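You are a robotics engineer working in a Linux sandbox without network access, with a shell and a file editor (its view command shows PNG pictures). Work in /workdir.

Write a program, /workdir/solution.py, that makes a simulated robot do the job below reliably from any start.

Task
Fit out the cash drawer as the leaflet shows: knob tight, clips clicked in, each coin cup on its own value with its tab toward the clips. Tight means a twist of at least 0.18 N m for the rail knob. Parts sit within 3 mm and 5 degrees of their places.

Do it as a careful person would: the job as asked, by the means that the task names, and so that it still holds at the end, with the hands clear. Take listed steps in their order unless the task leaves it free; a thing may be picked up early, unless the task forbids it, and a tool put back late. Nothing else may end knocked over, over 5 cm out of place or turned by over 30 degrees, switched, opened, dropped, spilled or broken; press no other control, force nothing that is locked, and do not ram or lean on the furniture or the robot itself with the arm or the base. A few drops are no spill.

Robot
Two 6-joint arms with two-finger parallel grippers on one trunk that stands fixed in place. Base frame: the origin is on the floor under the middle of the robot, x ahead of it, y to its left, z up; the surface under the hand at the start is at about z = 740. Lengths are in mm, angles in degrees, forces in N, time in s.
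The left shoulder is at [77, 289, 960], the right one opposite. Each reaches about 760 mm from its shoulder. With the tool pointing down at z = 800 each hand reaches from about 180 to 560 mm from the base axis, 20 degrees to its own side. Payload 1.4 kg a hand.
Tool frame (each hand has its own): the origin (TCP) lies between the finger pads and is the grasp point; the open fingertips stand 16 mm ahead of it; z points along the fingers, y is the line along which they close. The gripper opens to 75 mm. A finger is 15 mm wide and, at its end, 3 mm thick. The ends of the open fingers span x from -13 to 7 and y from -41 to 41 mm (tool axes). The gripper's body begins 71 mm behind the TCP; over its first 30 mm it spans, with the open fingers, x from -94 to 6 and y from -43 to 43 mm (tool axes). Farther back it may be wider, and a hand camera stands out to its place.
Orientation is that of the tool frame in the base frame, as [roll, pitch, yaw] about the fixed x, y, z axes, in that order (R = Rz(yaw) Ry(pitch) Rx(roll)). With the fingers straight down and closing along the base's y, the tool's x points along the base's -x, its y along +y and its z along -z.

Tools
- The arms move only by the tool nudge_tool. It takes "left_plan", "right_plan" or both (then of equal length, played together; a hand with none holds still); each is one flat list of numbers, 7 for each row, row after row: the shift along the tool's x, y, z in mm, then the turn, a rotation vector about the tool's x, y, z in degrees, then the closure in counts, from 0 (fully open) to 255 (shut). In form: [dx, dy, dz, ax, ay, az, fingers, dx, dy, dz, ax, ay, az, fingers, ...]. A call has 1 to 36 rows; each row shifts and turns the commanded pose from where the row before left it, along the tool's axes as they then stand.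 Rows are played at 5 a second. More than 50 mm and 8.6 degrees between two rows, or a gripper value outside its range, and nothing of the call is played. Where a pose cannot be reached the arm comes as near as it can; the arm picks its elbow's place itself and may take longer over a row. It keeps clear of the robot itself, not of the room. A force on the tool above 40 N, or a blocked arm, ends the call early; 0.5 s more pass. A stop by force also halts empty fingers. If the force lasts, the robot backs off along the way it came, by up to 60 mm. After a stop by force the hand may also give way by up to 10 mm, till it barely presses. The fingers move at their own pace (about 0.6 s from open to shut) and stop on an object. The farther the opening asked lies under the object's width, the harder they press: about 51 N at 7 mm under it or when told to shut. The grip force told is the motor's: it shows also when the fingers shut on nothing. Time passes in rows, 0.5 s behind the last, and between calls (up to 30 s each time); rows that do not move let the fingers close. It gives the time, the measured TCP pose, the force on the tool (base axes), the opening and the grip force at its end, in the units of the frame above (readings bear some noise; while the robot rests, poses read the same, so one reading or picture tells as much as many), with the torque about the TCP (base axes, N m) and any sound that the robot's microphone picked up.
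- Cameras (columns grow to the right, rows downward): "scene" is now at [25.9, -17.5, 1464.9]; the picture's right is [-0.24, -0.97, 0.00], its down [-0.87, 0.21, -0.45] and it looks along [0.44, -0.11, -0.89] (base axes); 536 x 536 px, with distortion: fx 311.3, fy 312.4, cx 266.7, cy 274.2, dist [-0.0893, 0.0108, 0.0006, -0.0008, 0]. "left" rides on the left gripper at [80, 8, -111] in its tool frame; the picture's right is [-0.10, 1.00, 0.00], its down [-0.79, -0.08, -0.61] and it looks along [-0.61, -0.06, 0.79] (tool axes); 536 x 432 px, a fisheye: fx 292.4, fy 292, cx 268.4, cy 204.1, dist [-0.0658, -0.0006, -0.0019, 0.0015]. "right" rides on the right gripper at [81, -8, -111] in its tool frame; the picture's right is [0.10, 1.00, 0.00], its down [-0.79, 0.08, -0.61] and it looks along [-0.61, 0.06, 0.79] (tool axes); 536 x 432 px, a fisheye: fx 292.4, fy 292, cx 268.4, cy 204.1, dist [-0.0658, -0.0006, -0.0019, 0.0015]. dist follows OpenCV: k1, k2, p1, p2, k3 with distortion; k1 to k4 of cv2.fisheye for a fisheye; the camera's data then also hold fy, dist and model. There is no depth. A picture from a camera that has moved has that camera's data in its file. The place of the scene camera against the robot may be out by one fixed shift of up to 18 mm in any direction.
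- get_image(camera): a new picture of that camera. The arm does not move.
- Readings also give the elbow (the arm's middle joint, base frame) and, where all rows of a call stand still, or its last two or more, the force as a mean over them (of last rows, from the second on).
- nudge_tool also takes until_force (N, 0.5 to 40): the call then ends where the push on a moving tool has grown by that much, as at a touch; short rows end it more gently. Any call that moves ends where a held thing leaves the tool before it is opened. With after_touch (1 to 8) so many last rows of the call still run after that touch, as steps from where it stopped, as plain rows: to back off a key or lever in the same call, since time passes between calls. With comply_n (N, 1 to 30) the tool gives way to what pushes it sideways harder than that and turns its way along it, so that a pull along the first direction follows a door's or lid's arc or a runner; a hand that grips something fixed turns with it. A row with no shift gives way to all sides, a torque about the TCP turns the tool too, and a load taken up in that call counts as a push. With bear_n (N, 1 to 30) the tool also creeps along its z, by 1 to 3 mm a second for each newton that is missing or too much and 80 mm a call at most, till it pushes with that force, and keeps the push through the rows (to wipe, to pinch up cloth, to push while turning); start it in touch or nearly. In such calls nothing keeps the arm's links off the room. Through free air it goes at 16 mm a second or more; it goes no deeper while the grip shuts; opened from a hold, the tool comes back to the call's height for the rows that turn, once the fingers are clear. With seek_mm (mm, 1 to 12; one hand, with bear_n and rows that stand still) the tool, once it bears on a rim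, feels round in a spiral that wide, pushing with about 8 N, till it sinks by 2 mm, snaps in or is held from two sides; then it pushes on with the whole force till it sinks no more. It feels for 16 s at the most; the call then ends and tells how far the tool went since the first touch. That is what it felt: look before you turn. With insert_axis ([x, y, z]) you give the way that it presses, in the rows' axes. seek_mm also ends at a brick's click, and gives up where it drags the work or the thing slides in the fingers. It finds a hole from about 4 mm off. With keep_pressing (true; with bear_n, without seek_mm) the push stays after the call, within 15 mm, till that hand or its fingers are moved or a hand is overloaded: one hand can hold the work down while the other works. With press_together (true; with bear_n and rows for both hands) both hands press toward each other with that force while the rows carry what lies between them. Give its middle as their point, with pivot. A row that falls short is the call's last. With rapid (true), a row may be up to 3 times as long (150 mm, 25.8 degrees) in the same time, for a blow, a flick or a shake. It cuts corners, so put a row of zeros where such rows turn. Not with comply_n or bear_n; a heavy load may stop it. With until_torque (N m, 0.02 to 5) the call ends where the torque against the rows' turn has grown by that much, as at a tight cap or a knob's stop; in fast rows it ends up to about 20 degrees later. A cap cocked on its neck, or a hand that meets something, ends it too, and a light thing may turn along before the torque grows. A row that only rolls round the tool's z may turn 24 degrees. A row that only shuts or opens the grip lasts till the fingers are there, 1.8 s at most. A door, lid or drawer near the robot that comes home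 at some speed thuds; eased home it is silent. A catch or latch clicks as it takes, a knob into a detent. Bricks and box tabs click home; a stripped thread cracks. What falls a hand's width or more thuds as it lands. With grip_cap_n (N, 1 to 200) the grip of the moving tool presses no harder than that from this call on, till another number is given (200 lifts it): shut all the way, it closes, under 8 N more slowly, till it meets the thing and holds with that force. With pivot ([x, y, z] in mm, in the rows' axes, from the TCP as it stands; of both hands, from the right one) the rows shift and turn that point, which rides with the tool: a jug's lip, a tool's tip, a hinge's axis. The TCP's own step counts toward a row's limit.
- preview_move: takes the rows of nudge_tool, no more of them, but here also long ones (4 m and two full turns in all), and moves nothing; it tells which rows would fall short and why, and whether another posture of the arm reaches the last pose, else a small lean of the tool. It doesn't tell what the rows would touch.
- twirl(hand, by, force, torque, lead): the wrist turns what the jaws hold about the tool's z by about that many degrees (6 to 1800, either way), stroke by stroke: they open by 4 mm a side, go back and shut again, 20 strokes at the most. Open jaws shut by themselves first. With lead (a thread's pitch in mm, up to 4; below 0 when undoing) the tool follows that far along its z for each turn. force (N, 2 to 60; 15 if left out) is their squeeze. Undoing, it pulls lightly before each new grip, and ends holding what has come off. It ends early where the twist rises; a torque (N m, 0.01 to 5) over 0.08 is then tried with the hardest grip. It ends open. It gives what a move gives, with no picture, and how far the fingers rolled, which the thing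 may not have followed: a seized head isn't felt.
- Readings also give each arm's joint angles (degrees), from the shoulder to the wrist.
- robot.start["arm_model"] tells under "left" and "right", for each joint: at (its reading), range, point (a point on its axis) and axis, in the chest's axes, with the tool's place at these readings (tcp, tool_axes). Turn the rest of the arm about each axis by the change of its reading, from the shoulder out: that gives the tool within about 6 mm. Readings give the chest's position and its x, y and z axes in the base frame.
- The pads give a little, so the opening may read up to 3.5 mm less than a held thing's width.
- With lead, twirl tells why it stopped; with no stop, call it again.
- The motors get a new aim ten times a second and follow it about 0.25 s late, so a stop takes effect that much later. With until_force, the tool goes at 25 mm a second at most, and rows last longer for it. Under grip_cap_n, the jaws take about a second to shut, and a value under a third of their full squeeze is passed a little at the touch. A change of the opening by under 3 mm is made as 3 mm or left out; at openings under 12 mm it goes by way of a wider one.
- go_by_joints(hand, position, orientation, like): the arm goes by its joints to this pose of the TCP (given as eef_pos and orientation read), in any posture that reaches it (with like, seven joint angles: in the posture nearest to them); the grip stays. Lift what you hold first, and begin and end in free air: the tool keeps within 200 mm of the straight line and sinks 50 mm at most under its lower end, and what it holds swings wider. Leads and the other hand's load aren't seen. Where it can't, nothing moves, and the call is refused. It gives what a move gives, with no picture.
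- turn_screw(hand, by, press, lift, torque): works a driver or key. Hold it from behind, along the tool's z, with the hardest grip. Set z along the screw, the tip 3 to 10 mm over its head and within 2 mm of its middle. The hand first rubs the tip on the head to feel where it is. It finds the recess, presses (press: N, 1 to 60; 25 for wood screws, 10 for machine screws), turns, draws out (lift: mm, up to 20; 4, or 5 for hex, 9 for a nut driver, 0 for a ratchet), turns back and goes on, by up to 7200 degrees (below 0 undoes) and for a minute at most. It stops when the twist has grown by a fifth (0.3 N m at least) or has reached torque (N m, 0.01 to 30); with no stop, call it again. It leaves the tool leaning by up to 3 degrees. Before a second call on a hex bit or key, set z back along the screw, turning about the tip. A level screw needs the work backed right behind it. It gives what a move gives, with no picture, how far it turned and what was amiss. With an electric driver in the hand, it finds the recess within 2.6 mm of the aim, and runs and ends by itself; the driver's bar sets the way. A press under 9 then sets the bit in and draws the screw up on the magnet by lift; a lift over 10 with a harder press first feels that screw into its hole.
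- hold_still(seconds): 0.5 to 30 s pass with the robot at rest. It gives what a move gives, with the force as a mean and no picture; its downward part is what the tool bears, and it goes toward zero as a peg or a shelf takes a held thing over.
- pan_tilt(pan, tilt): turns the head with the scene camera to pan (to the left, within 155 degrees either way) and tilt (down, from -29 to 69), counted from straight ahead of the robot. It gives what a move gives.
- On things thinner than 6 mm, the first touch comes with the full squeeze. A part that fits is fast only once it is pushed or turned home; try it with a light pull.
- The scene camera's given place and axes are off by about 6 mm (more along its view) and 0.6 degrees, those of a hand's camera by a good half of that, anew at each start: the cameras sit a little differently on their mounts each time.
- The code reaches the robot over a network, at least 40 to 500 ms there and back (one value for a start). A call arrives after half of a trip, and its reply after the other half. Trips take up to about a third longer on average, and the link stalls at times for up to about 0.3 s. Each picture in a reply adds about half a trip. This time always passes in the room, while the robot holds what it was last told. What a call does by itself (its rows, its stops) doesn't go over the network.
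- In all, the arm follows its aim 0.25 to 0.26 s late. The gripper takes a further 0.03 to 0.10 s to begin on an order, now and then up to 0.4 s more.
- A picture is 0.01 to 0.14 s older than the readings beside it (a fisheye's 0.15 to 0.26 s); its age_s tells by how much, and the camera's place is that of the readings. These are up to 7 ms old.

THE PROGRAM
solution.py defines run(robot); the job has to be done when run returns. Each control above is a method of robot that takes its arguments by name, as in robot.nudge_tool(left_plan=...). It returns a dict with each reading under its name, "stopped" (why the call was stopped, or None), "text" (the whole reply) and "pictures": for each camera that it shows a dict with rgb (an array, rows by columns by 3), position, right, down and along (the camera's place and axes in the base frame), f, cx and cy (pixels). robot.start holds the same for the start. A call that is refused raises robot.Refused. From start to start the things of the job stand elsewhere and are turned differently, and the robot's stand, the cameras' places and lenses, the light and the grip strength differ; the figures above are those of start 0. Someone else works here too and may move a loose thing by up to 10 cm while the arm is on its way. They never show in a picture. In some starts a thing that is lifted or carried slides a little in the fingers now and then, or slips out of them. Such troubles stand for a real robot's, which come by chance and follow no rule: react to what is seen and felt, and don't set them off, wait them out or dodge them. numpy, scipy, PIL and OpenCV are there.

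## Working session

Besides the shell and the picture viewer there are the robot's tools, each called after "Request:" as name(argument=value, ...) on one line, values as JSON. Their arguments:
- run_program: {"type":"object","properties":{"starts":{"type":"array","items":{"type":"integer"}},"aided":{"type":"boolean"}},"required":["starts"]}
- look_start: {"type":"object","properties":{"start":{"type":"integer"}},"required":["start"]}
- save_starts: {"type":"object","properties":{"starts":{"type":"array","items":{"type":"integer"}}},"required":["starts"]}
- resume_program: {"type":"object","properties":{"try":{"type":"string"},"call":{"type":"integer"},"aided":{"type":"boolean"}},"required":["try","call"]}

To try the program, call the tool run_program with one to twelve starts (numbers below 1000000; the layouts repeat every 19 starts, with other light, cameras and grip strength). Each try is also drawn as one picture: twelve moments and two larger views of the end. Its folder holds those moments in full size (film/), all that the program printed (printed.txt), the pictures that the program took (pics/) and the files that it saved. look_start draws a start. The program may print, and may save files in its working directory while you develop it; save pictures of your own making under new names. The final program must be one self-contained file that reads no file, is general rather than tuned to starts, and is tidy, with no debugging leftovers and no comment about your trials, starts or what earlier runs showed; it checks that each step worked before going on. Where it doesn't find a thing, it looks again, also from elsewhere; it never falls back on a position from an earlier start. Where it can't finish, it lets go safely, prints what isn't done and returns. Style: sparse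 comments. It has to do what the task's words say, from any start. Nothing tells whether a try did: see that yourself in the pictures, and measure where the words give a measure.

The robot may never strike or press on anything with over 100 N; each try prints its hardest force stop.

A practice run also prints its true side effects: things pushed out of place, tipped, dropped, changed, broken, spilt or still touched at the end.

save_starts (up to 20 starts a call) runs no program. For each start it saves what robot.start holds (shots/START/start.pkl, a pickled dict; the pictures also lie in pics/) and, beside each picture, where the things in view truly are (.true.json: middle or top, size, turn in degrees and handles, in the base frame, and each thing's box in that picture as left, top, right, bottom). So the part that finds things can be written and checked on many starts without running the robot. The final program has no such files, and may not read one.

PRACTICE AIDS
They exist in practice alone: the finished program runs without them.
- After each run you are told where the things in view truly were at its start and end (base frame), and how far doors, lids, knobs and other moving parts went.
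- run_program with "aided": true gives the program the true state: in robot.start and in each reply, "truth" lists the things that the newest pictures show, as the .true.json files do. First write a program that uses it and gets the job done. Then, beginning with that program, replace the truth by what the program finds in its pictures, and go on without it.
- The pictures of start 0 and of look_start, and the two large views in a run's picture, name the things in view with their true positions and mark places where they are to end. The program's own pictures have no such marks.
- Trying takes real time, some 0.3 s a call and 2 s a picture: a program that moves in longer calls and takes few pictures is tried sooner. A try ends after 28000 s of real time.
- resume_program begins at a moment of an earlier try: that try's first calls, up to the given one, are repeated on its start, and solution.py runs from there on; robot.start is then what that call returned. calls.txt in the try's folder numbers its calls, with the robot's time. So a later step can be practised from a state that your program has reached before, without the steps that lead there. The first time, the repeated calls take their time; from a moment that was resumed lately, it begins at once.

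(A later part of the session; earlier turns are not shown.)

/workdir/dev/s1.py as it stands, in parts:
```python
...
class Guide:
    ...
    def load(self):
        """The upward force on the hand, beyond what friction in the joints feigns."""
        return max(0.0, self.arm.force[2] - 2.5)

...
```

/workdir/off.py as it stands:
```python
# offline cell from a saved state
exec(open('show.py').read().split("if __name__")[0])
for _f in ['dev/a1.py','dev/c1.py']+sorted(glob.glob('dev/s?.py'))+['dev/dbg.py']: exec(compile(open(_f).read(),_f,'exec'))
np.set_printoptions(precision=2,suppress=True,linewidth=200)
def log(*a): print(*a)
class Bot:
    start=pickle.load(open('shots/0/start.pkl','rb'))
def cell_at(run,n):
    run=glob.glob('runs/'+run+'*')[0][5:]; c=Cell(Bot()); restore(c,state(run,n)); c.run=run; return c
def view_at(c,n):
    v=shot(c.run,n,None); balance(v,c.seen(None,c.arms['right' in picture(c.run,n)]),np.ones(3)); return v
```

```bash
cd /workdir && cat dev/m0.py dev/m1.py dev/dbg.py; cat sub.py tr.sh lg.sh; cat dv.py
```

```text
# The station's frame lies on the mat under the drawer, with x toward the clips and y to the left.
TABLE, FLOOR, LEDGE, RAIL_TOP, RAIL_X, STUD_TOP = -14.0, 4.3, 43.3, 53.3, 114.5, 63.1
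MAT = (-162.5, 162.5, -427.5, 427.5)
COLUMNS = (112.5, 37.5, -37.5, -112.5)
HOLDER_SOCKETS = (212, 256, 300, 344)
CUP_ROWS = ((-52.3, ("white", "grey", "red", "blue")), (-103.4, ("orange", "green", "yellow", "purple")))


def circle(x, y, z, r):
    return [(x + r * math.cos(a), y + r * math.sin(a), z) for a in np.arange(12) * math.pi / 6]


def square(x, y, z, r):
    return [(x - r, y - r, z), (x + r, y - r, z), (x + r, y + r, z), (x - r, y + r, z)]


def make_board():
    m = Model().box(-230, 480, -720, 720, -40, TABLE, "table", False)
    m.box(*MAT, -1, 0, "mat").box(*MAT, TABLE, -1, "wood", False)
    for s in (1, -1):
        m.box(-10.7, 10.7, s * 154.6, s * 162.6, 0, 7.3, "wood")
        for x, out in ((-136.3, -1), (132.7, 1)):
            m.box(x, x + 8 * out, s * 132.8, s * 162.6, 0, 7.3, "wood")
            m.box(x, x - 21.8 * out, s * 154.6, s * 162.6, 0, 7.3, "wood")
        m.box(s * 70, s * 80, 382, 418, 0, 8, "wood")
        for y in (215, 255, 295):
            for x in (-129.7, -39.5):
                m.box(x - 5.7, x + 5.7, y + s * 2.5, y + s * 8.8, 0, 10.5, "wood")
    m.box(-144.3, -136.3, -10.7, 10.7, 0, 7.3, "wood").box(123.5, 147.5, 196, 360, 0, 47, "wood")
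    for y in HOLDER_SOCKETS:
        m.outline(square(135.5, y, 47, 5.9), Z, "hole")
    return m.done()


def make_drawer():
    m = Model().box(-128, 131.9, -153.8, 153.8, 0, FLOOR, "drawer").box(-135.5, -128, -153.4, 153.4, 0, 45.1, "front")
    m.box(-27.7, -25.1, -150.1, 150.1, FLOOR, 37.3, "drawer").box(104.2, 131.9, -150.1, 150.1, FLOOR, LEDGE, "drawer")
    m.box(-78.9, -76.9, -150.1, 150.1, FLOOR, 11.1, "drawer")
    for s in (1, -1):
        m.box(-128, 131.9, s * 150.1, s * 153.8, FLOOR, LEDGE, "drawer")
        for y0, y1 in ((2.7, 72.3), (77.7, 150.1)):
            m.box(-25.1, -19, s * y0, s * y1, FLOOR, 37.3, "drawer").box(98.2, 104.2, s * y0, s * y1, FLOOR, LEDGE, "drawer")
        m.rod((RAIL_X, s * 141, LEDGE), (RAIL_X, s * 141, 51.8), 2.3, "steel")
    for y in (-75, 0, 75):
        m.box(-128, -27.7, y - 1, y + 1, FLOOR, 11.1, "drawer")
    m.rod((RAIL_X, 0, LEDGE), (RAIL_X, 0, STUD_TOP), 3, "steel")
    for row, x in zip(LABELS, (0.3, -52.2, -103.3)):
        for text, y in zip(row, COLUMNS):
            write(m, text, x, y, FLOOR, {3: 15.4, 4: 13.1}.get(len(text), 18.45), "print")
    return m.done()


def make_rail():
    m = Model().box(-149.6, 149.6, -13.9, 13.9, 0, 10, "steel")
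    for x in COLUMNS:
        m.outline(square(x, 0, 10, 5.2), Z, "hole").outline(square(x, 0, 0, 5.2)[::-1], -Z, "hole")
    for x in (-140.9, 0, 140.9):
        m.outline(circle(x, 0, 10, 3.4), Z, "hole").outline(circle(x, 0, 0, 3.4)[::-1], -Z, "hole")
    return m.done()


def make_knob():
    m = Model().rod((0, 0, 0), (0, 0, 12.3), 7.8, "knob", 16).rod((0, 0, 12.3), (0, 0, 25.8), 13, "knob", 20)
    return m.outline(circle(0, 0, 25.8, 3), Z, "hole").outline(circle(0, 0, 0, 3)[::-1], -Z, "hole").done()


def make_clip():
    m = Model().box(-10.6, 10.6, -8.45, 8.45, 0.6, 17.4, "clip").box(-4.85, 4.85, -4.85, 4.85, -8, 0.6, "clip")
    for y in (6, -6):
        m.rod((-10.6, y, 10.3), (-26.1, y, 10.3), 0.95, "steel", 8).rod((-26.1, y, 10.3), (-78.3, y, -40), 0.95, "steel", 8)
    return m.rod((-78.3, -10.4, -40), (-78.3, 10.4, -40), 4.95, "clip").done()


def make_cup(paint):
    def ring(inset, r, z):
        return [(sx * (23.05 - inset - r) + r * math.cos(a), sy * (35.2 - inset - r) + r * math.sin(a), z)
                for k, (sx, sy) in enumerate(((1, 1), (-1, 1), (-1, -1), (1, -1)))
                for a in np.radians(90 * k + np.array([0, 45, 90]))]

    m = Model().loft(ring(3.5, 1.4, 0), ring(3.3, 1.4, 4), paint)
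    lower, upper = (ring(1, 3, 0), ring(3.5, 1.4, 0)), (ring(0, 3, 29.5), ring(2.5, 1.4, 29.5))
    for k in range(12):
        m.loft(*([outer[k - 1], outer[k], inner[k], inner[k - 1]] for outer, inner in (lower, upper)), paint)
    return m.box(19.6, 23.15, -15.8, 15.8, 29.5, 51.5, paint).done()


def make_leaflet():
    foot = np.array([(0, -210, 0), (0, 210, 0), (3, 210, 0), (3, -210, 0)], float)
    return Model().loft(foot, foot + (142, 0, 266), "paper").done(10)


FINGER = ((16, -6.5, 5.05, 3.9), (-14, -28.5, 7.55, 7.4), (-52.5, -47.5, 10.75, 19.9), (-62, -58, 11.55, 22))


@functools.cache
def make_hand(gap):
    m = Model()
    for s in (1, -1):
        cuts = [[(x, s * (gap / 2 + y), z) for x, y in ((x0, 0.9), (x1, 0.9), (x1, t), (x0, t))] for z, x0, x1, t in FINGER]
        for lower, upper in zip(cuts, cuts[1:]):
            m.loft(lower, upper, "hand")
    m.box(-94, 14, -gap / 2 - 26, gap / 2 + 26, -80, -57, "hand", False).box(-94, 8, -54, 54, -105, -70, "hand", False)
    return m.box(-80, -8, -36, 36, -230, -100, "hand", False).done()


def make_finger(side):
    m = Model()
    cuts = [[(x, side * y, z) for x, y in ((x0, 0), (x1, 0), (x1, t), (x0, t))] for z, x0, x1, t in FINGER]
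    for lower, upper in zip(cuts, cuts[1:]):
        m.loft(lower, upper, "hand")
    return m.done()


def make_palm():
    """Body, camera and wrist, with some room to spare."""
    m = Model().box(-96, 11, -46, 46, -102, -66, "hand").box(-10, 85, -17, 17, -134, -116, "hand")
    m.rod((88, -21, -121), (88, 21, -121), 18, "hand", 8).rod((-44, 0, -100), (-44, 0, -150), 36, "hand", 8)
    return m.rod((-44, 0, -150), (-44, 0, -215), 60, "hand", 8).done(8)


FINGERS, PALM = (make_finger(1), make_finger(-1)), make_palm()


def hand_at(W, gap):
    return [(FINGERS[0], shifted(W, W[:3, 1] * gap / 2)), (FINGERS[1], shifted(W, -W[:3, 1] * gap / 2)), (PALM, W)]


BOARD, DRAWER, LEAFLET = make_board(), make_drawer(), make_leaflet()
DECK = Model().box(-140, 158, -405, 405, 792, 855, "hand").done(12)
TRUNK = Model().rod((0, 0, 600), (0, 0, 1500), 75, "hand", 8).box(-148, 166, -413, 413, 784, 863, "hand").done(12)
HERE = np.eye(4)


class Part:
    """A kind of loose part: its model, the solids that show its colour, the ways it can lie and a fee for laying it so."""

    def __init__(self, kind, model, paint, rests, fees, turns, hulls=None, mass=None):
        self.kind, self.model, self.paint, self.rests, self.turns = kind, model, paint, rests, turns
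        self.stands = [(rest, fee) for rest, fee in zip(rests, fees) if fee is not None]
        hulls = hulls or [corners for _, corners, its in model.solids if its == PAINT[paint]]
        self.hulls = sorted(hulls, key=lambda corners: -np.ptp(corners, axis=0).prod())
        self.anchor = (self.hulls[0].min(0) + self.hulls[0].max(0)) / 2
        self.mass = self.anchor if mass is None else np.array(mass, float)


def cup_part(paint):
    model = make_cup(paint)
    body = np.vstack([corners for _, corners, _ in model.solids[1:-1]])
    rests = [np.eye(3), ry(90), ry(-90), rx(90), rx(-90), ry(-153)]
    return Part("cup", model, paint, rests, (0, 3, 3), 360, [np.unique(body, axis=0), model.solids[-1][1]])


DIVIDER = Part("divider", Model().box(-64, 64, -1.95, 1.95, 0, 39, "divider").done(), "divider", [np.eye(3), rx(90)], (None, 0), 180)
RAIL = Part("rail", make_rail(), "steel", [np.eye(3), rx(90)], (0,), 180)
KNOB = Part("knob", make_knob(), "knob", [np.eye(3), rx(180), rx(90), rx(70)], (0, 3, 2), 360, mass=(0, 0, 16))
CLIP = Part("clip", make_clip(), "clip", [rx(90.7), rx(-90.7), ry(24.3), rx(180)], (0, 0, 0), 360, mass=(-25, 0, -5))
CUPS = {paint: cup_part(paint) for _, paints in CUP_ROWS for paint in paints}
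HOMES = {DIVIDER: [pose((-85, y, 0)) for y in (215, 255, 295)], RAIL: [pose((0, 400, 8))],
         CLIP: [pose((135.4, y, 47.7), ry(-2.1)) for y in HOLDER_SOCKETS]}
SOCKETS = [pose((RAIL_X, y, RAIL_TOP + 1.5)) for y in COLUMNS]


class Thing:
    """One loose part: where it is believed to be, whether a hand's camera has seen it there, whether it is fitted."""

    def __init__(self, part, name):
        self.part, self.name, self.T, self.last = part, name, None, HERE
        self.sure = self.done = self.fast = False

    def note(self, T):
        """Takes a newly found pose, or None. The rail looks alike both ways round, so it keeps the way it last had."""
        self.last = self.last if self.T is None else self.T
        self.T = aligned(RAIL, T, self.last) if self.part is RAIL and T is not None else T

    @property
    def body(self):
        return self.part.model, self.T

    @property
    def at_home(self):
        return any(max(difference(self.part, self.T, home)) < 5 for home in HOMES.get(self.part, ()))

    @property
    def centre(self):
        return apply(self.T, self.part.model.middle)


import os, pickle, traceback
np.set_printoptions(precision=1, suppress=True, linewidth=200)
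CLOCK = {"t": 0.0, "n": 0}


def log(*items):
    print("%.0f #%d" % (CLOCK["t"], CLOCK["n"]), *items, file=open("log.txt", "a"))


def brief(T):
    return "%s r%s" % (T[:3, 3], rotvec(T[:3, :3]))


Sighting.__str__ = lambda s: "<%.2f sup%.2f n%d col%.2f bl%.2f sh%.2f %s>" % (s.score, s.fit.support, s.fit.seen, s.colour, s.blotchy, s.share, brief(s.T))
Hold.__str__ = lambda h: "<%s c%.2f tilt%.0f tip%s y%s gap%.0f>" % (h.arm.name, h.cost, np.degrees(np.arccos(-h.W[2, 2])), apply(inv(h.T) @ h.W, (0, 0, 16)), (inv(h.T) @ h.W)[:3, 1], h.gap)
Leg.__str__ = lambda l: "%s -> %s %s%s%s" % (l.take, l.put, "ROUGH " * bool(l.take.rough), "PASS " * (l.meeting is not None), "goal" if l.final else "STOP") + brief(l.put.T)
_call, _look = Cell.call, Arm.look


def state_of(cell):
    return dict(things=[(t.T, t.sure, t.done, t.fast) for t in cell.things], leaflet=[T for _, T in cell.fixed[2:]], trunk=cell.trunk and cell.trunk[1],
                scene_pose=getattr(cell, "scene_pose", None), scene_gain=cell.scene_gain,
                arms=[({k: v for k, v in vars(a).items() if k not in ("cell", "posture", "held")}, a.posture and dict(vars(a.posture)),
                       a.held and cell.things.index(a.held)) for a in cell.arms])


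def restore(cell, s):
    for t, v in zip(cell.things, s["things"]):
        t.T, t.sure, t.done, t.fast = (*v, False)[:4]
    cell.fixed += [(LEAFLET, T) for T in s["leaflet"]]
    cell.trunk, cell.scene_pose, cell.scene_gain = (TRUNK, s["trunk"]), s["scene_pose"], s["scene_gain"]
    for a, (v, p, h) in zip(cell.arms, s["arms"]):
        vars(a).update(v)
        a.posture = Posture(a.side, HERE)
        vars(a.posture).update(p)
        a.held = None if h is None else cell.things[h]


def call(cell, name, **arguments):
    os.makedirs("state", exist_ok=True)
    pickle.dump(state_of(cell), open("state/%d.pkl" % CLOCK["n"], "wb"))
    reply = _call(cell, name, **arguments)
    CLOCK["t"], CLOCK["n"] = reply.get("time_s", CLOCK["t"]), CLOCK["n"] + 1
    cell.reply = reply
    for line in reply["text"].split("\n"):
        if "sound" in line or "heard" in line:
            log("SOUND", line)
    return reply


Cell.call = call


def resumed(cell):
    if cell.robot.start["time_s"] == 0:
        return False
    folder, n = open("/workdir/resume.txt").read().split()
    restore(cell, pickle.load(open("/workdir/runs/%s/state/%s.pkl" % (folder, n), "rb")))
    CLOCK["n"] = int(n)
    for a in cell.arms:
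        a.read(cell.robot.start)
    return True


_init = Cell.__init__


def init(cell, robot):
    if robot.start["time_s"] > 0:
        robot.start["pictures"] = pickle.load(open("/workdir/shots/0/start.pkl", "rb"))["pictures"]
    _init(cell, robot)


Cell.__init__ = init


def truth(cell, word):
    o = inv(cell.trunk[1])[:3, 3]
    o = np.array([round((o[0] - 25 + 4) / 50) * 50 + 25, round((o[1] - 10) / 50) * 50 + 10, 754])
    return [(np.array(t["centre"]) - o, {k: v for k, v in t.items() if k not in ("centre", "name", "box", "size")}) for t in cell.reply.get("truth", []) if word in t["name"]]
def sub(f,a,b,n=1):
    f='/workdir/dev/'+f; s=open(f).read(); assert s.count(a)>=1,(f,a); open(f,'w').write(s.replace(a,b,n))
def between(f,a,b,new):
    """replace from the start of a up to (not including) b; b=None means end of file"""
    f='/workdir/dev/'+f; s=open(f).read(); i=s.index(a); j=len(s) if b is None else s.index(b,i+len(a)); open(f,'w').write(s[:i]+new+s[j:])
#!/bin/bash
# tr.sh <run number>: troubles of each start
for d in $(ls -d runs/$1_start* | sort -t t -k3 -n); do echo "== $d $(tail -1 $d/log.txt | cut -d' ' -f1,2) plans $(grep -c PLAN $d/log.txt) none $(grep -c 'PLAN.*None' $d/log.txt) slid $(grep -c SLID $d/log.txt)"; grep -E "TROUBLE|STOP (left|right)|PLAN.*None|SOUND" $d/log.txt | grep -v -E "torque grew|heard: snap$" | sed -E 's/\(the readings.*//' | awk '{k=$0; sub(/^[0-9]+ #[0-9]+ /,"",k); if(!(k in c)){o[++n]=k}; c[k]++; if(c[k]<=4) at[k]=at[k] " " $2} END{for(i=1;i<=n;i++) print "   ", c[o[i]] "x", substr(o[i],1,110), at[o[i]]}'; done
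#!/bin/bash
# lg.sh <run_start> from to [pattern] [width]
awk -v a=$2 -v b=$3 '{n=substr($2,2)+0} n>=a && n<=b' runs/$1/log.txt | grep -E "${4:-.}" | cut -c1-${5:-190}
import re,glob,sys
for run in sys.argv[1:]:
  for d in sorted(glob.glob(f'runs/{run}_start*'),key=lambda s:int(s.split('start')[1])):
    out=[];cur=None
    for l in open(d+'/log.txt'):
        if 'PLAN' in l:
            if 'divider' not in l: break
            m=re.search(r'-> <(\w)\w+ c[\d.]+ tilt(\d+)',l); cur=[m[1]+m[2]+':'] if m else ['-']; out.append(cur); nf=0
        m=re.search(r'go (\S+) \[(.*?)\] is \[(.*?)\] F \[(.*?)\]',l)
        if m and cur:
            h=float(m[1]); o=[float(v) for v in m[3].split()]; F=[float(v) for v in m[4].split()]
            if h in (32.0,27.0): cur.append('(%.1f %.1f %.0f F%.0f)'%(*o,sum(f*f for f in F)**.5))
            if h in (27.6,):
                nf+=1
                if nf==1: cur.append('x%.1f'%o[0]); cur.append('n1')
                else: cur[-1]='n%d'%nf
        if 'TROUBLE' in l and cur: cur.append('!')
    print(d[5:],' | '.join(' '.join(c) for c in out)[:330])
```

```bash
cd /workdir && python dv.py 037; ./tr.sh 037; ./lg.sh 037_start27 30 75 "go |PLAN|TROUBLE|side" 170 | head -40
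```

```text
037_start19 r0: (1.1 0.1 32 F7) x1.0 n1 | r0: (-3.8 -0.2 31 F8) (-4.3 1.3 31 F7) (-4.9 3.6 31 F7) (-4.1 0.1 29 F6) (-3.9 -0.9 29 F2) (1.6 -3.0 29 F6) x0.5 n10 | r15: (-4.7 -0.4 29 F8) (-5.4 0.7 29 F6) (-6.1 2.6 28 F7) (-4.5 -0.7 27 F5) (0.2 -1.1 28 F6) x0.2 n1
037_start21 l38: (0.3 0.6 33 F10) x-0.2 n3 | l22: (0.9 0.7 30 F10) x0.6 n1 | l15: (0.2 1.6 30 F3) x0.2 n1
037_start22 r8: (-3.5 11.1 26 F11) ! | r7: (1.7 1.7 29 F9) ! | r7: (2.5 1.3 29 F10) ! | r7: (2.2 1.2 28 F9) ! | r7: (2.3 1.6 29 F9) ! | r7: (20.7 9.5 38 F8) ! | r7: ! | r7: ! | l38: (-3.2 -1.3 28 F13) (0.7 0.9 26 F12) x1.8 n2 | l22: (1.5 0.3 32 F11) x1.2 n1 | r15: (1.0 -0.2 32 F12) x0.5 n1
037_start23 r38: (1.7 -0.8 30 F5) x1.2 n1 | l22: (-4.0 0.3 31 F12) (1.1 1.9 29 F10) x0.6 n1 | l8: (0.8 0.2 32 F11) x-0.6 n2
037_start24 l38: (0.3 0.2 29 F10) x-0.1 n1 | l22: (0.4 0.6 31 F13) x0.1 n1 | l15: (0.8 1.1 29 F10) x0.6 n1
037_start25 r15: (-4.4 0.5 29 F7) (-4.5 0.8 29 F6) (-5.3 2.8 29 F4) (-4.4 -0.2 28 F5) (1.2 -0.4 30 F6) x0.1 n1 | l0: (4.1 -1.5 34 F9) x1.5 n12 ! | l0: (5.1 -1.7 33 F9) x2.1 n12 ! | l1: (4.8 -2.4 32 F10) x3.2 n8 ! | l1: (3.2 -1.7 32 F9) x2.5 n1 ! | l1: (3.3 -1.7 35 F9) x3.6 n1 ! | l1: (3.3 -0.3 31 F9) x3.5 n1 ! | l1: (4.1 -2.7 31 F9) x3.0 n1
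037_start26 r38: (-4.6 0.6 27 F10) (-5.2 1.4 26 F8) (-5.5 3.5 25 F7) (-4.7 1.2 25 F4) (-4.5 0.4 25 F4) (-4.6 -0.9 25 F6) (-4.6 -1.1 25 F6) (-5.2 0.5 25 F8) (-5.8 3.2 25 F7) (-5.6 5.8 26 F9) ! | r37: (-0.0 -1.2 28 F5) x1.0 n1 | l30: (-3.6 1.0 31 F13) (-0.5 2.7 29 F6) x0.8 n1 | l22: (1.3 0.1 32 F10) x0.4 n1
037_start27 r15: (-4.1 -1.1 29 F7) (-4.5 0.7 29 F9) (-4.8 3.1 28 F2) (-4.0 -0.6 27 F5) (-1.7 -2.4 28 F6) x1.2 n1 | l30: (-0.9 -0.7 36 F13) x-3.2 n12 ! | l31: (-0.8 -0.9 36 F11) x-3.2 n12 ! | l32: (-3.2 0.5 29 F11) (-1.5 1.9 27 F10) x1.9 n1 | l15: (0.8 0.6 32 F10) x0.8 n1
037_start28 r8: (-4.9 -0.3 31 F8) (-5.3 1.2 31 F8) (-5.4 3.2 31 F7) (-5.1 0.6 30 F2) (-0.3 -1.1 31 F3) x0.5 n3 | r15: (-4.3 -0.7 29 F9) (-4.9 0.7 28 F8) (-5.2 2.3 28 F8) (-4.7 -0.1 28 F4) (1.1 -1.5 28 F5) x0.4 n1 | l22: (-2.0 -0.4 35 F14) (-1.8 -0.2 36 F10) (-1.7 0.2 36 F9) x-3.9 n12 ! | l23: (-3.3 0.6 30 F12) (1.9 2.2 28 F14) x1.2 n1
037_start29 l15: (0.7 0.3 33 F10) x0.6 n1 | l0: (1.9 0.5 32 F13) x1.6 n1 | l0: (0.9 0.5 33 F9) x0.9 n1
037_start33 l30: (0.5 0.5 32 F11) x-0.2 n1 | l15: (0.8 0.6 34 F10) x0.5 n1 | l8: (1.1 1.3 30 F9) x0.5 n1
037_start34 l22: (0.9 0.0 35 F11) x0.8 n2 | l15: (1.5 1.7 31 F9) x1.2 n1 | l0: (-3.3 0.4 30 F13) (1.0 1.4 28 F11) x1.0 n2
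== runs/037_start19 922 #512 plans 17 none 0 slid 0
== runs/037_start21 1259 #654 plans 25 none 0 slid 3
    2x TROUBLE green cup it does not go in  #598 #614
== runs/037_start22 965 #681 plans 30 none 0 slid 1
    1x STOP right stopped in row 9 (right hand): the force on the tool passed its limit at 40 N   #43
    1x TROUBLE divider stopped in row 9 (right hand): the force on the tool passed its limit at 40 N   #43
    1x STOP right stopped in row 7 (right hand): the force on the tool passed its limit at 41 N   #52
    1x TROUBLE divider stopped in row 7 (right hand): the force on the tool passed its limit at 41 N   #52
    1x STOP right stopped in row 9 (right hand): the force on the tool passed its limit at 42 N   #61
    1x TROUBLE divider stopped in row 9 (right hand): the force on the tool passed its limit at 42 N   #61
    1x STOP right stopped in row 7 (right hand): the force on the tool passed its limit at 45 N   #70
    1x TROUBLE divider stopped in row 7 (right hand): the force on the tool passed its limit at 45 N   #70
    1x STOP right stopped in row 6 (right hand): the force on the tool passed its limit at 42 N   #81
    1x TROUBLE divider stopped in row 6 (right hand): the force on the tool passed its limit at 42 N   #81
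    1x STOP right stopped in row 7 (right hand): the force on the tool passed its limit at 70 N   #92
    1x TROUBLE divider stopped in row 7 (right hand): the force on the tool passed its limit at 70 N   #92
    1x TROUBLE divider out of reach  #100
    1x TROUBLE divider the arm fell short  #103
    1x STOP right stopped in row 4 (right hand): the force on the tool passed its limit at 40 N   #231
    1x TROUBLE it is not on the stud  #231
    1x TROUBLE knob it is not in sight  #235
== runs/037_start23 1049 #561 plans 22 none 0 slid 2
    1x STOP right stopped in row 6 (right hand): the held thing left the tool; the commanded pose is now the measured  #428
    1x TROUBLE grey cup it slipped out  #428
== runs/037_start24 1109 #618 plans 24 none 0 slid 2
    1x TROUBLE clip the fingers missed it  #279
    2x TROUBLE blue cup the fingers missed it  #401 #412
== runs/037_start25 1028 #671 plans 30 none 0 slid 0
    2x TROUBLE divider it does not go in  #93 #117
    6x TROUBLE divider it sticks in the slots  #139 #153 #168 #182
== runs/037_start26 892 #636 plans 25 none 0 slid 5
    1x TROUBLE divider it does not find the rear slot  #50
    1x TROUBLE green cup it is not in sight  #535
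== runs/037_start27 950 #585 plans 21 none 0 slid 0
    2x TROUBLE divider it does not go in  #90 #114
== runs/037_start28 856 #565 plans 20 none 0 slid 1
    1x TROUBLE divider it does not go in  #137
== runs/037_start29 1154 #667 plans 35 none 13 slid 1
    1x TROUBLE the fingers missed it  #157
    1x TROUBLE it is not on the stud  #161
    1x PLAN clip None  #299
    1x TROUBLE clip the fingers missed it  #308
    1x STOP right stopped in row 10 (right hand): the held thing left the tool; the commanded pose is now the measure  #493
    1x TROUBLE white cup it slipped out  #493
    12x PLAN white cup None  #497 #499 #501 #503
== runs/037_start33 923 #582 plans 19 none 0 slid 2
    1x TROUBLE clip it does not go in  #325
== runs/037_start34 792 #508 plans 17 none 0 slid 2
83 #36 PLAN divider <right c0.28 tilt15 tip[ 0.8 -0.  16.6] y[0. 1. 0.] gap20> -> <right c0.14 tilt15 tip[ 0.8  0.  16.6] y[0. 1. 0.] gap20> goal[ 39.6 -75.    4.3] r[0. 
108 #46 side <1.01 sup0.80 n111 col0.97 bl0.07 sh0.88 [ 33.3 -77.2  66.1] r[-0.3  2.9 -0.4]> change [-0.2 -0.  -0.7] [-0.1  0.5  0. ]
109 #47 go 50.0 [-6.5  0.   2.5  0. ] is [-7.7 -1.5 51.4] F [-0.3 -0.4  1.6] M [-0.7  0.3  0. ] gap 3.0
111 #49 go 43.0 [-6.5  0.   2.5  0. ] is [-7.4  0.1 41.9] F [-5.4 -2.9 -0.1] M [-0.1  0.  -0.5] gap 3.0
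112 #50 go 32.7 [-6.5  0.   2.5  0. ] is [-6.2  1.1 33.2] F [-0.5  0.8  2. ] M [-0.8  0.2 -0.2] gap 3.0
114 #51 go 32.0 [ 3.2 -1.1  2.5  0. ] is [-4.1 -1.1 29.4] F [-7.  -1.3  0.1] M [-0.1 -0.6 -0.5] gap 3.0
115 #52 go 32.0 [3.2 1.4 2.5 0. ] is [-4.5  0.7 28.9] F [-8.7 -2.5  0.7] M [-0.6  0.1  0.2] gap 3.0
117 #53 go 32.0 [3.2 3.9 2.5 0. ] is [-4.8  3.1 28.5] F [1.6 0.7 0.5] M [-0.2  1.2  0.2] gap 3.0
118 #54 go 32.0 [ 3.2 -1.1  2.5  0. ] is [-4.  -0.6 26.7] F [ 4.2  2.5 -1.2] M [-0.5  0.6 -0.3] gap 3.0
119 #55 go 32.0 [ 3.2 -3.6  2.5  0. ] is [-1.7 -2.4 27.8] F [ 4.9  1.9 -1.8] M [ 0.6  0.5 -0.2] gap 3.0
121 #56 go 27.6 [ 3.2 -0.5  2.5  0. ] is [ 1.2  0.2 27.8] F [-5.1 -1.3  1. ] M [0.1 0.5 0.1] gap 3.0
122 #57 go 19.0 [ 1.2 -0.5  0.   0. ] is [ 0.8  1.7 16.8] F [ 5.9  1.3 -1.6] M [0.5 0.7 0.2] gap 3.0
123 #58 go 8.0 [ 1.2 -0.5  0.   0. ] is [1.1 1.7 8.5] F [-0.2  0.3  1.5] M [0.2 0.7 0. ] gap 3.0
124 #59 go -3.0 [ 1.2 -0.5  0.   0. ] is [ 1.   1.6 -1.5] F [-0.4  0.6  7.8] M [ 0.1  4.1 -0.5] gap 3.0
127 #62 PLAN divider <left c1.06 tilt30 tip[26.5 -0.  16.9] y[0. 1. 0.] gap20> -> <left c0.80 tilt30 tip[26.5  0.  16.9] y[0. 1. 0.] gap20> goal[39.6  0.   4.3] r[0. 0. 0
145 #71 go 50.0 [-6.5  0.   2.5  0. ] is [-8.3  1.2 45.7] F [ 6.8 -6.9 -0.6] M [0.1 0.4 0. ] gap 3.0
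147 #73 go 43.0 [-6.5  0.   2.5  0. ] is [-6.4  0.2 44.2] F [ 8.3 -9.  -0.7] M [0.4 0.6 0.1] gap 3.0
148 #74 go 32.7 [-6.5  0.   2.5  0. ] is [-7.6  0.7 32.1] F [ 6.8 -7.9  0.4] M [ 0.8  0.7 -0.4] gap 3.0
151 #75 go 32.0 [ 4.6 -0.7  2.5  0. ] is [-0.9 -0.7 35.6] F [-10.1   8.1   3.1] M [ 0.4 -1.   0.6] gap 3.0
```

```bash
cd /workdir && ./lg.sh 037_start22 30 72 "go |PLAN|TROUBLE|side|STOP" 170; cat q1.py; python q1.py 037_start22 1 41 42 43 44 50 51 52 53
```

```text
80 #38 side <0.53 sup0.63 n101 col0.29 bl0.10 sh0.81 [ 32.  -78.4  64.1] r[  -3.2   -1.2 -179.8]> change [0.5 0.2 2.2] [ 0.1  0.2 -0. ]
80 #38 side <0.53 sup0.63 n101 col0.29 bl0.10 sh0.81 [ 32.  -78.3  64.2] r[  -3.2   -1.2 -179.8]> change [0.5 0.1 2.3] [ 0.1  0.2 -0. ]
81 #39 go 50.0 [-6.5  0.   2.5  0. ] is [-6.7 -1.7 50.5] F [-3.9 -0.8 -0.4] M [-0.3  0.2 -0.2] gap 2.9
83 #41 go 43.0 [-6.5  0.   2.5  0. ] is [-6.4 -0.4 42.3] F [4.2 1.5 1.3] M [-0.4  0.2  0.5] gap 2.9
84 #42 go 32.7 [-6.5  0.   2.5  0. ] is [-8.5  1.  30.2] F [ 2.  -0.1 -0.3] M [-0.6  0.4  0.9] gap 2.9
86 #43 STOP right stopped in row 9 (right hand): the force on the tool passed its limit at 40 N (the readings are from after the stop); the commanded pose is now the meas
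86 #43 go 32.0 [ 5.5 -1.   2.5  0. ] is [-3.5 11.1 25.5] F [ 9.6  4.  -1.6] M [ 0.2 -0.4 -0.3] gap 2.9
86 #43 TROUBLE divider stopped in row 9 (right hand): the force on the tool passed its limit at 40 N (the readings are from after the stop); the commanded pose is now the
86 #43 PLAN divider <right c0.00 tilt10 tip[ 1.   0.1 15.9] y[ 0. -1.  0.] gap22> -> <right c0.54 tilt7 tip[ 1.   0.1 15.9] y[ 0. -1.  0.] gap22> goal[ 39.6 -75.    4.3] 
90 #47 side <0.53 sup0.62 n100 col0.30 bl0.09 sh0.82 [ 41.4 -74.5  66.2] r[  0.6  -0.5 179.7]> change [-0.8  0.2  0.9] [ 0.1  0.2 -0.1]
90 #47 side <0.53 sup0.62 n100 col0.30 bl0.09 sh0.82 [ 41.5 -74.4  66.3] r[  0.6  -0.5 179.7]> change [-0.9  0.2  1. ] [ 0.   0.2 -0.1]
91 #48 go 50.0 [-6.5  0.   2.5  0. ] is [-7.8 -3.3 50.9] F [ 9.2  3.6 -1. ] M [ 0.1  0.  -0.3] gap 2.9
92 #50 go 43.0 [-6.5  0.   2.5  0. ] is [-6.7 -0.9 44.3] F [8.5 3.3 0. ] M [0.2 0.8 0. ] gap 2.9
94 #51 go 32.7 [-6.5  0.   2.5  0. ] is [-5.3 -1.3 35. ] F [ 5.7  2.5 -0.2] M [ 0.1  0.8 -0.5] gap 2.9
96 #52 STOP right stopped in row 7 (right hand): the force on the tool passed its limit at 41 N (the readings are from after the stop); the commanded pose is now the meas
96 #52 go 32.0 [2.3 1.3 2.5 0. ] is [ 1.7  1.7 29.3] F [ 8.1  4.1 -1.1] M [ 0.8 -0.1 -0.8] gap 3.1
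96 #52 TROUBLE divider stopped in row 7 (right hand): the force on the tool passed its limit at 41 N (the readings are from after the stop); the commanded pose is now the
96 #52 PLAN divider <right c0.00 tilt10 tip[ 1.3  0.1 15.9] y[ 0. -1.  0.] gap22> -> <right c0.57 tilt7 tip[ 1.3  0.1 15.9] y[ 0. -1.  0.] gap22> goal[ 39.6 -75.    4.3] 
99 #56 side <0.53 sup0.61 n101 col0.31 bl0.08 sh0.82 [ 44.1 -73.6  64.5] r[  0.1  -1.3 180. ]> change [-0.7  0.2  1.7] [ 0.   0.2 -0.1]
99 #56 side <0.53 sup0.61 n101 col0.31 bl0.08 sh0.82 [ 44.1 -73.6  64.5] r[  0.1  -1.2 180. ]> change [-0.7  0.2  1.7] [ 0.   0.2 -0.1]
100 #57 go 50.0 [-6.5  0.   2.5  0. ] is [-2.3  0.1 51.8] F [4.5 2.4 1. ] M [ 0.3 -1.  -0.3] gap 2.9
101 #59 go 43.0 [-6.5  0.   2.5  0. ] is [-10.3  -1.5  43.1] F [10.1  3.6 -0.1] M [-0.2  0.5  0.3] gap 2.9
103 #60 go 32.7 [-6.5  0.   2.5  0. ] is [-8.3 -0.6 33.9] F [5.1 2.8 0.1] M [-0.3  0.2  0.2] gap 2.9
105 #61 STOP right stopped in row 9 (right hand): the force on the tool passed its limit at 42 N (the readings are from after the stop); the commanded pose is now the mea
105 #61 go 32.0 [5.3 0.6 2.5 0. ] is [ 2.5  1.3 29.2] F [ 9.4  4.  -0.9] M [ 0.4 -0.3 -0.6] gap 3.1
105 #61 TROUBLE divider stopped in row 9 (right hand): the force on the tool passed its limit at 42 N (the readings are from after the stop); the commanded pose is now th
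105 #61 PLAN divider <right c0.00 tilt9 tip[ 1.4  0.1 15.9] y[ 0. -1.  0.] gap22> -> <right c0.59 tilt7 tip[ 1.4  0.1 15.9] y[ 0. -1.  0.] gap22> goal[ 39.6 -75.    4.3] 
108 #65 side <0.53 sup0.56 n100 col0.39 bl0.09 sh0.80 [ 41.7 -72.3  64.3] r[  0.3  -1.3 179.7]> change [-0.8  0.3  2.8] [ 0.   0.5 -0.1]
108 #65 side <0.53 sup0.56 n100 col0.39 bl0.09 sh0.80 [ 41.7 -72.3  64.3] r[  0.3  -1.3 179.7]> change [-0.8  0.2  2.9] [ 0.   0.6 -0.1]
109 #66 go 50.0 [-6.5  0.   2.5  0. ] is [-4.3  1.1 50.5] F [8.7 2.4 0.5] M [ 0.4 -0.8 -0.2] gap 2.9
110 #68 go 43.0 [-6.5  0.   2.5  0. ] is [-8.3 -0.5 45.6] F [ 5.7  1.4 -0.3] M [-0.1  0.7 -0.2] gap 2.9
112 #69 go 32.7 [-6.5  0.   2.5  0. ] is [-10.7  -1.6  31. ] F [ 8.8  4.7 -0.7] M [-0.3  0.7 -0.8] gap 2.9
114 #70 STOP right stopped in row 7 (right hand): the force on the tool passed its limit at 45 N (the readings are from after the stop); the commanded pose is now the mea
114 #70 go 32.0 [7.7 1.6 2.5 0. ] is [ 2.2  1.2 28.1] F [ 7.9  3.9 -1.3] M [ 0.5 -0.3 -0.7] gap 3.1
114 #70 TROUBLE divider stopped in row 7 (right hand): the force on the tool passed its limit at 45 N (the readings are from after the stop); the commanded pose is now th
114 #70 PLAN divider <right c0.00 tilt9 tip[ 1.4  0.1 15.9] y[ 0. -1.  0.] gap22> -> <right c0.62 tilt7 tip[ 1.4  0.1 15.9] y[ 0. -1.  0.] gap22> goal[ 39.6 -75.    4.3] 
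exec(open('off.py').read())
import sys
run=sys.argv[1]; a_i=int(sys.argv[2])
for n in map(int,sys.argv[3:]):
    c=cell_at(run,n); a=c.arms[a_i]
    print(n,'W',a.W[:3,3].round(1),'q',np.round(a.q),'aimq',np.round(inverse(a.side,a.aim)),'miss',(a.aim[:3,3]-a.reading[:3,3]).round(1),'F',a.force,'gap',a.gap)
41 W [ 35.7 -75.6  80.9] q [ 22.  62.  45.  79.   4. -22.] aimq [ 22.  62.  45.  79.   5. -23.] miss [-0.3  1.9  0.2] F [4.2 1.5 1.3] gap 2.9
42 W [ 33.8 -74.1  69.1] q [ 22.  62.  47.  76.   5. -23.] aimq [ 22.  62.  47.  77.   5. -23.] miss [1.6 0.6 2.2] F [ 2.  -0.1 -0.3] gap 2.9
43 W [ 39.6 -64.8  65.8] q [ 22.  67.  40.  80.   8. -23.] aimq [ 22.  67.  40.  80.   8. -23.] miss [0. 0. 0.] F [ 9.6  4.  -1.6] gap 2.9
44 W [ 42.2 -75.7  96.8] q [ 22.  61.  42.  81.   4. -23.] aimq [ 22.  62.  42.  82.   5. -23.] miss [-7.1  0.5 -1.8] F [-11.1  -4.   -1.6] gap 2.9
50 W [ 35.  -75.9  82.7] q [ 22.  62.  44.  79.   4. -22.] aimq [ 22.  63.  43.  79.   5. -22.] miss [ 1.2  3.4 -1.9] F [8.5 3.3 0. ] gap 2.9
51 W [ 36.5 -76.3  73.6] q [ 22.  63.  45.  78.   4. -22.] aimq [ 22.  63.  45.  77.   5. -22.] miss [-0.2  4.2 -3.8] F [ 5.7  2.5 -0.2] gap 2.9
52 W [ 43.4 -72.9  67.8] q [ 22.  66.  40.  80.   4. -23.] aimq [ 22.  66.  40.  80.   4. -23.] miss [0. 0. 0.] F [ 8.1  4.1 -1.1] gap 3.1
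53 W [ 42.7 -74.5  93.4] q [ 21.  62.  41.  80.   4. -22.] aimq [ 22.  62.  41.  82.   4. -22.] miss [-7.8 -0.6  1.7] F [-5.5 -1.5 -3.2] gap 2.9
```

```bash
cd /workdir && python - <<'E'
import pickle
s=pickle.load(open('shots/0/start.pkl','rb'))
import pprint
pprint.pprint(s['arm_model']['right'],width=160)
E
```

```text
{'at': [28.01, 10.35, 0.0, 92.85, 76.57, 89.66, 27.74],
 'axis': [[0.0, 0.0, 1.0],
          [-0.4696, 0.8829, 0.0],
          [0.0, 0.0, 0.0],
          [-0.4696, 0.8829, 0.0],
          [-0.4696, 0.8829, 0.0],
          [-0.8829, -0.4696, -0.0039],
          [0.0007, 0.0071, -1.0]],
 'point': [[60.0, -300.0, -40.9],
           [77.6, -290.6, 0.0],
           [77.6, -290.6, 0.0],
           [119.5, -268.3, 259.7],
           [342.2, -149.8, 262.2],
           [377.4, -131.2, 188.3],
           [342.5, -149.5, 152.9]],
 'range': [[-148.0, 173.0], [-88.0, 118.0], [0.0, 0.0], [2.0, 175.0], [-88.0, 88.0], [2.0, 178.0], [-118.0, 118.0]],
 'slides': [False, False, False, False, False, False, False],
 'tcp': [298.6, -148.8, 21.8],
 'tool_axes': [[-1.0, -0.0047, -0.0007], [-0.0047, 1.0, 0.0071], [0.0007, 0.0071, -1.0]]}
```

```bash
cd /workdir && ./lg.sh 037_start25 10 80 "divider|side|take|held" 260 | grep -v "^.*go " | head -40; sed -n 1,200p dev/p0.py | grep -n "class Sighting" 
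```

```text
19 #13 home divider [-85. 215.   0.] <0.79 sup0.86 n159 col0.60 bl0.17 sh0.95 [-84.5 214.8  -0.2] r[-0.1  0.1 -0.3]>
19 #13 home divider [-85. 255.   0.] <0.88 sup0.88 n189 col0.73 bl0.17 sh0.98 [-84.6 254.9  -0.3] r[ 0.   0.2 -0.2]>
19 #13 home divider [-85. 295.   0.] <1.02 sup0.93 n118 col0.89 bl0.12 sh0.89 [-85.1 294.9  -0. ] r[ 0.   0.  -0.1]>
74 #36 track divider <0.80 sup0.85 n171 col0.67 bl0.20 sh0.98 [-84.6 254.7  -0.1] r[-0.   0.3 -0.2]>
74 #36 track divider <0.88 sup0.88 n172 col0.78 bl0.20 sh0.98 [-84.6 294.6  -0.1] r[-0.1  0.1 -0.1]>
74 #36 PLAN divider <right c1.46 tilt15 tip[-1.8 -0.  26.3] y[0. 1. 0.] gap20> -> <right c0.19 tilt15 tip[-1.8  0.  26.3] y[0. 1. 0.] gap20> goal[ 39.6 -75.    4.3] r[0. 0. 0.]
83 #39 track divider <0.50 sup0.63 n115 col0.68 bl0.41 sh0.88 [-85. 215.  -0.] r[-0.  0. -0.]>
83 #39 detect divider <0.50 sup0.63 n115 col0.68 bl0.41 sh0.88 [-85. 215.  -0.] r[-0.  0. -0.]>
83 #39 track divider <0.56 sup0.63 n148 col0.66 bl0.31 sh0.89 [-85.4 255.3  -0. ] r[-0.1  0.1 -0. ]>
83 #39 detect divider <0.56 sup0.63 n148 col0.66 bl0.31 sh0.89 [-85.4 255.3  -0. ] r[-0.1  0.1 -0. ]> <0.70 sup0.72 n83 col0.86 bl0.17 sh0.75 [-36.9 255.8  -4.1] r[-1.3 -6.8 -2.5]>
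83 #39 track divider <0.50 sup0.62 n150 col0.43 bl0.23 sh0.89 [-85.3 295.7  -0. ] r[0.2 0.  0.1]>
83 #39 detect divider <0.50 sup0.62 n150 col0.43 bl0.23 sh0.89 [-85.3 295.7  -0. ] r[0.2 0.  0.1]>
83 #39 take 0.6195461184891814 0.28179793368573497 2
92 #45 held <0.87 sup0.89 n102 col0.90 bl0.30 sh0.83 [ 34.2 -75.2  64.2] r[-0.4  2.1 -0.5]> change [-0.1  0.1 -0.1] [-0.  -0.  -0.2]
96 #47 side <0.97 sup0.75 n122 col0.94 bl0.05 sh0.94 [ 31.3 -75.3  65. ] r[-0.5  2.5 -0.6]> change [-2.9 -0.1  0.5] [-0.1  0.2 -0.2]
98 #49 held <0.85 sup0.85 n106 col0.89 bl0.29 sh0.83 [ 34.6 -75.4  57.6] r[-0.8  2.  -0.4]> change [ 0.1 -0.2  0. ] [-0.2 -0.1  0.1]
116 #63 sits divider <1.08 sup0.95 n120 col0.96 bl0.11 sh0.91 [ 39.9 -74.6   4.3] r[-0.2  0.3  0.4]> <1.04 sup0.95 n120 col0.90 bl0.12 sh0.93 [ 39.8 -75.1   4.4] r[-1.   0.4  0.4]> 0.6069117761021532 0.4726311391759232
116 #63 PLAN divider <left c0.36 tilt7 tip[-0.  -0.  26.5] y[0. 1. 0.] gap20> -> <left c0.14 tilt0 tip[ 0.   0.  26.5] y[0. 1. 0.] gap20> goal[39.6  0.   4.3] r[0. 0. 0.]
122 #66 track divider <0.73 sup0.69 n142 col0.64 bl0.12 sh1.00 [-48.  255.1  -0.3] r[-0.  0. -0.]>
122 #66 detect divider <0.73 sup0.69 n142 col0.64 bl0.12 sh1.00 [-48.  255.1  -0.3] r[-0.  0. -0.]>
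122 #66 track divider <1.05 sup0.90 n164 col0.91 bl0.07 sh0.74 [-85.6 295.2  -0. ] r[-0.1  0.1  0.1]>
122 #66 take 7.600470578053606 7.365990450208234 2
130 #71 held <0.65 sup0.86 n100 col0.80 bl0.51 sh0.86 [33.1  1.  64.8] r[ 0.1  2.1 -0.4]> change [-0.1 -0.2 -0. ] [-0.  -0.   0.1]
134 #73 side <0.45 sup0.49 n116 col0.71 bl0.36 sh0.93 [32.1  1.5 65.2] r[ 0.7  1.7 -0.4]> change [-1.2  0.2  0.2] [ 0.2 -0.4 -0. ]
134 #73 side <0.48 sup0.49 n117 col0.74 bl0.34 sh0.93 [28.4  1.5 65.4] r[ 0.7  1.5 -0.4]> change [-4.9  0.2  0.3] [ 0.2 -0.6 -0. ]
136 #75 held <0.62 sup0.83 n100 col0.76 bl0.49 sh0.86 [33.   0.8 57.1] r[ 0.1  2.2 -0.3]> change [-0.  -0.1 -0. ] [-0.1 -0.   0. ]
181:class Sighting:
```

```bash
cd /workdir && sed -n '/^class Sighting/,$p' dev/p0.py
```

```text
class Sighting:
    """A part fitted to a view from a guess of its pose."""

    def __init__(self, view, part, T, others, root, pivot=None):
        pivot = apply(T, part.model.middle) if pivot is None else pivot
        self.fit = Fit([(view, others)], [(part.model, T)], pivot, root, True, 2, 3.0)
        self.part, self.T = part, self.fit.T
        self.colour, self.blotchy, self.share = appearance(view, part, self.T, others)
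        self.score = (self.fit.support + 0.7 * self.colour - self.blotchy * (0.5 if part is CLIP else 1)) / 1.4
        self.score -= 0.4 * max(0.0, 0.42 - self.fit.support)
        self.score *= min(1.0, self.fit.seen / 25) * min(1.0, 0.75 + self.share / 2)

    @property
    def rank(self):
        return self.score + 0.07 * (self.part.kind == "cup" and self.T[2, 2] > 0.8)


def track(view, part, T, others):
    """The part's free fit near T, repeated while it gets better."""
    best = Sighting(view, part, T, others, spread(2, 2.5))
    for _ in range(3):
        again = Sighting(view, part, best.T, others, spread(2, 2.5)) if best.score < 0.8 else best
        if again.score < best.score + 0.015:
            break
        best = again
    return best


def grounded(view, sighting, others, relief):
    """The sighting brought to rest on what lies under it; it counts less if the picture doesn't agree with that."""
    part, T = sighting.part, sighting.T
    for home in HOMES.get(part, []) + SOCKETS * (part is CLIP):
        if max(difference(part, T, home)) < 7:
            home = home if T[:3, 0] @ home[:3, 0] > 0 else home @ pose(R=rz(180))
            return Sighting(view, part, home, others, spread((1.5, 1, 0.3), (0.7, 0.5, 1)))
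    rest = relief.settle(part, T, view.T[:3, 3])
    if max(difference(part, T, rest)) < 28:
        rested = Sighting(view, part, rest, others, spread((1.5, 1.5, 0.5), (0.7, 0.7, 2)))
        if rested.score > sighting.score - 0.06:
            return rested
    sighting.score -= 0.06 + min(0.1, difference(part, T, rest)[0] / 100)
    return sighting


def blobs(view, part, others, near=None, within=1e4):
    """Middles of the patches of the part's colour that known things don't account for, largest first."""
    like = likeness(view, part.paint)
    grid = pixel_grid(view, 3)
    rays = view.rays(grid.reshape(-1, 2))
    eye = view.T[:3, 3]
    depth, paint, _ = cast(others, eye, rays)
    hit = eye + rays * depth[:, None]
    astray = (depth > 2000) | (hit[:, 0] > 340) | (np.abs(hit[:, 1]) > 640) | ~view.inside(grid.reshape(-1, 2))
    astray |= np.isin(paint, (PAINT["hand"], PAINT["paper"]))
    known = akin(paint, part.paint) & ((paint != PAINT["drawer"]) | (part.paint != "white"))

    def spread_out(mask, by):
        mask = cv2.resize(mask.reshape(grid.shape[:2]).astype(np.uint8), None, fx=3, fy=3, interpolation=cv2.INTER_NEAREST)
        return cv2.dilate(np.roll(mask, (-1, -1), (0, 1)), np.ones((by, by)))[:view.height, :view.width] > 0

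    like[spread_out(astray | known, 5 if view.fisheye else 3)] = 0
    high = spread_out(hit[:, 2] > 22, 1)
    like[high] = np.maximum(like[high], 0)
    mask = (like > 0.2).astype(np.uint8)
    if part.paint in SHADES:
        mask = cv2.morphologyEx(mask, cv2.MORPH_OPEN, np.ones((5, 5) if view.fisheye else (3, 3)))
    mask = cv2.morphologyEx(mask, cv2.MORPH_CLOSE, np.ones((3, 3)))
    _, _, stats, middles = cv2.connectedComponentsWithStats(mask)
    face = np.prod(np.sort(np.ptp(part.hulls[0], axis=0))[1:])
    found = []
    for area, uv in zip(stats[1:, 4], middles[1:]):
        spot = view.at_height(uv, 12.0)
        share = area * (np.linalg.norm(spot - eye) / view.f[0]) ** 2 / face
        if share > 0.15 and area > 5 and (near is None or np.linalg.norm(spot[:2] - near[:2]) < within):
            found.append((abs(math.log(share / 1.5)), uv))
    return like, [uv for _, uv in sorted(found, key=lambda f: f[0])]


def guesses(view, part, like, uv, relief, turns):
    """Poses near the pixel uv whose outline best covers the part's colour, best first."""
    eye, ray = view.T[:3, 3], view.rays(uv)
    size = np.linalg.norm(part.model.corners - part.anchor, axis=1).max()
    per_mm = view.f[0] / np.linalg.norm(view.at_height(uv, 25.0) - eye) * 1.15
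    scale = min(1.0, (55 if part.kind == "clip" else 36) / (size * per_mm))
    half = int(size * per_mm * scale) + 2
    slip = int(np.ptp(part.hulls[0], axis=0).max() * 0.4 * per_mm * scale) + 1
    origin = uv * scale - half - slip
    patch = cv2.warpAffine(cv2.GaussianBlur(like, (0, 0), 0.4 / scale), np.array([[scale, 0, -origin[0]], [0, scale, -origin[1]]]), (2 * (half + slip) + 1,) * 2)
    found = []
    for R in turns:
        for T in relief.on_ray(part, R, eye, ray):
            mask = silhouette(view, part, T, uv - half / scale, scale, (2 * half + 1,) * 2).astype(np.float32)
            _, score, _, at = cv2.minMaxLoc(cv2.matchTemplate(patch, mask, cv2.TM_CCORR))
            anchor = apply(T, part.anchor)
            found.append((score, shifted(T, view.at_height(uv + (np.array(at) - slip) / scale, anchor[2]) - anchor)))
    return sorted(found, key=lambda f: -f[0])


def difference(part, A, B):
    """Distance and angle between two poses of a part, leaving out the turns that change nothing."""
    apart = float(np.linalg.norm(apply(A, part.model.middle) - apply(B, part.model.middle)))
    if part.kind == "knob":
        return apart, math.degrees(math.acos(np.clip(A[:3, 2] @ B[:3, 2], -1, 1)))
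    if part.turns == 180:
        return apart, math.degrees(math.acos(min(1.0, np.abs((A[:3, :2] * B[:3, :2]).sum(0)).min())))
    return apart, gap_between(A, B)[1]


def lying_poses(view, part, like, uv, relief, thorough):
    """Likely poses of a part seen at the pixel uv, each with a bonus for being usual."""
    spot, leans = view.at_height(uv, 12.0), [np.eye(3)]
    yaws = np.arange(0, part.turns, {"knob": 30, "cup": 15}.get(part.kind, 7.5))
    for axis, edge, out in ((0, MAT[1], Y), (0, MAT[0], -Y), (1, MAT[2], X), (1, MAT[3], -X)):
        if part.kind == "cup" and abs(spot[axis] - edge) < 50:
            leans.append(rot(out * 19))
    if thorough:
        leans += [rot(rz(a) @ X * b) for a in range(0, 360, 60) for b in (20, 40)]
    lists = []
    for rest in part.rests:
        turns = yaws[:1] if part.kind == "knob" and abs(rest[2, 2]) > 0.9 else yaws
        lists.append(guesses(view, part, like, uv, relief, [lean @ rz(yaw) @ rest for lean in leans for yaw in turns]))
    most = max([ranked[0][0] for ranked in lists if ranked], default=0)
    for index, ranked in enumerate(lists):
        usual, tried = index == 0 and part.kind != "clip", []
        for fill, T in ranked[:40]:
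            room = len(tried) < (4 if usual or thorough else 2)
            if room and fill > (0.7 if usual else 0.85) * most and all(max(difference(part, T, U)) > 14 for U in tried):
                tried.append(T)
                yield T, 0.05 * usual


def spanning_poses(view, head, rollers, relief):
    """Poses of a clip with its head at one pixel and its roller at one of some others."""
    def places(uv, up):
        spots = [view.at_height(uv, level + up) for level in (TABLE, 0.0, FLOOR, 11.0, LEDGE, RAIL_TOP)]
        return [p for p in spots if any(abs(relief.at(p + 7 * e) + up - p[2]) < 2 for e in (X, -X, Y, -Y))]

    def frame(axis, beside):
        across = unit(np.cross(beside, axis))
        return np.c_[axis, across, np.cross(axis, across)]

    span = CLIP.hulls[1].mean(0) - CLIP.anchor
    pairs = [(abs(np.linalg.norm(b - a) - np.linalg.norm(span)), k, a, b)
             for k, roller in enumerate(rollers) for a in places(head, 12.0) for b in places(roller, 8.0)]
    tried = set()
    for wrong, k, a, b in sorted(pairs, key=lambda p: p[0]):
        if wrong < 14 and k not in tried and len(tried) < 2:
            tried.add(k)
            for roll in range(0, 360, 30):
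                R = frame(unit(b - a), Z) @ rx(roll) @ frame(unit(span), Y).T
                yield pose((a + b) / 2 - R @ (CLIP.anchor + span / 2), R), 0.0


def detect(view, part, others, relief, near=None, within=1e4, thorough=False):
    """Sightings of the part in a view, one for each patch of its colour, best first."""
    like, spots = blobs(view, part, others, near, within)
    found = []
    for uv in spots[:6 if part.kind == "clip" else 3]:
        pixel = view.f[0] / np.linalg.norm(view.at_height(uv, 12.0) - view.T[:3, 3])
        taken = [view.project(apply(s.T, hull.mean(0))) for s in found if s.score > 0.6 for hull in part.hulls]
        if any(np.linalg.norm(at - uv) < 10 * pixel for at in taken):
            continue
        sources = [lying_poses(view, part, like, uv, relief, thorough)]
        if part is CLIP:
            sources.insert(0, spanning_poses(view, uv, spots, relief))
        best = []
        for source in sources:
            if not best or best[0].score < 0.72:
                root = spread((2.5, 2.5, 3), (3.5, 3.5, 5))
                tried = [(Sighting(view, part, T, others, root), bonus) for T, bonus in source]
                tried = [s for s, _ in sorted(tried, key=lambda t: -t[0].score - t[1])]
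                tried = [s for k, s in enumerate(tried[:4]) if s.score > tried[0].score - 0.1
                         and all(max(difference(part, s.T, before.T)) > 6 for before in tried[:k])]
                best += [grounded(view, track(view, part, s.T, others), others, relief) for s in tried]
                best.sort(key=lambda s: -s.rank)
        found += best[:1]
    return sorted(found, key=lambda s: -s.score)
```

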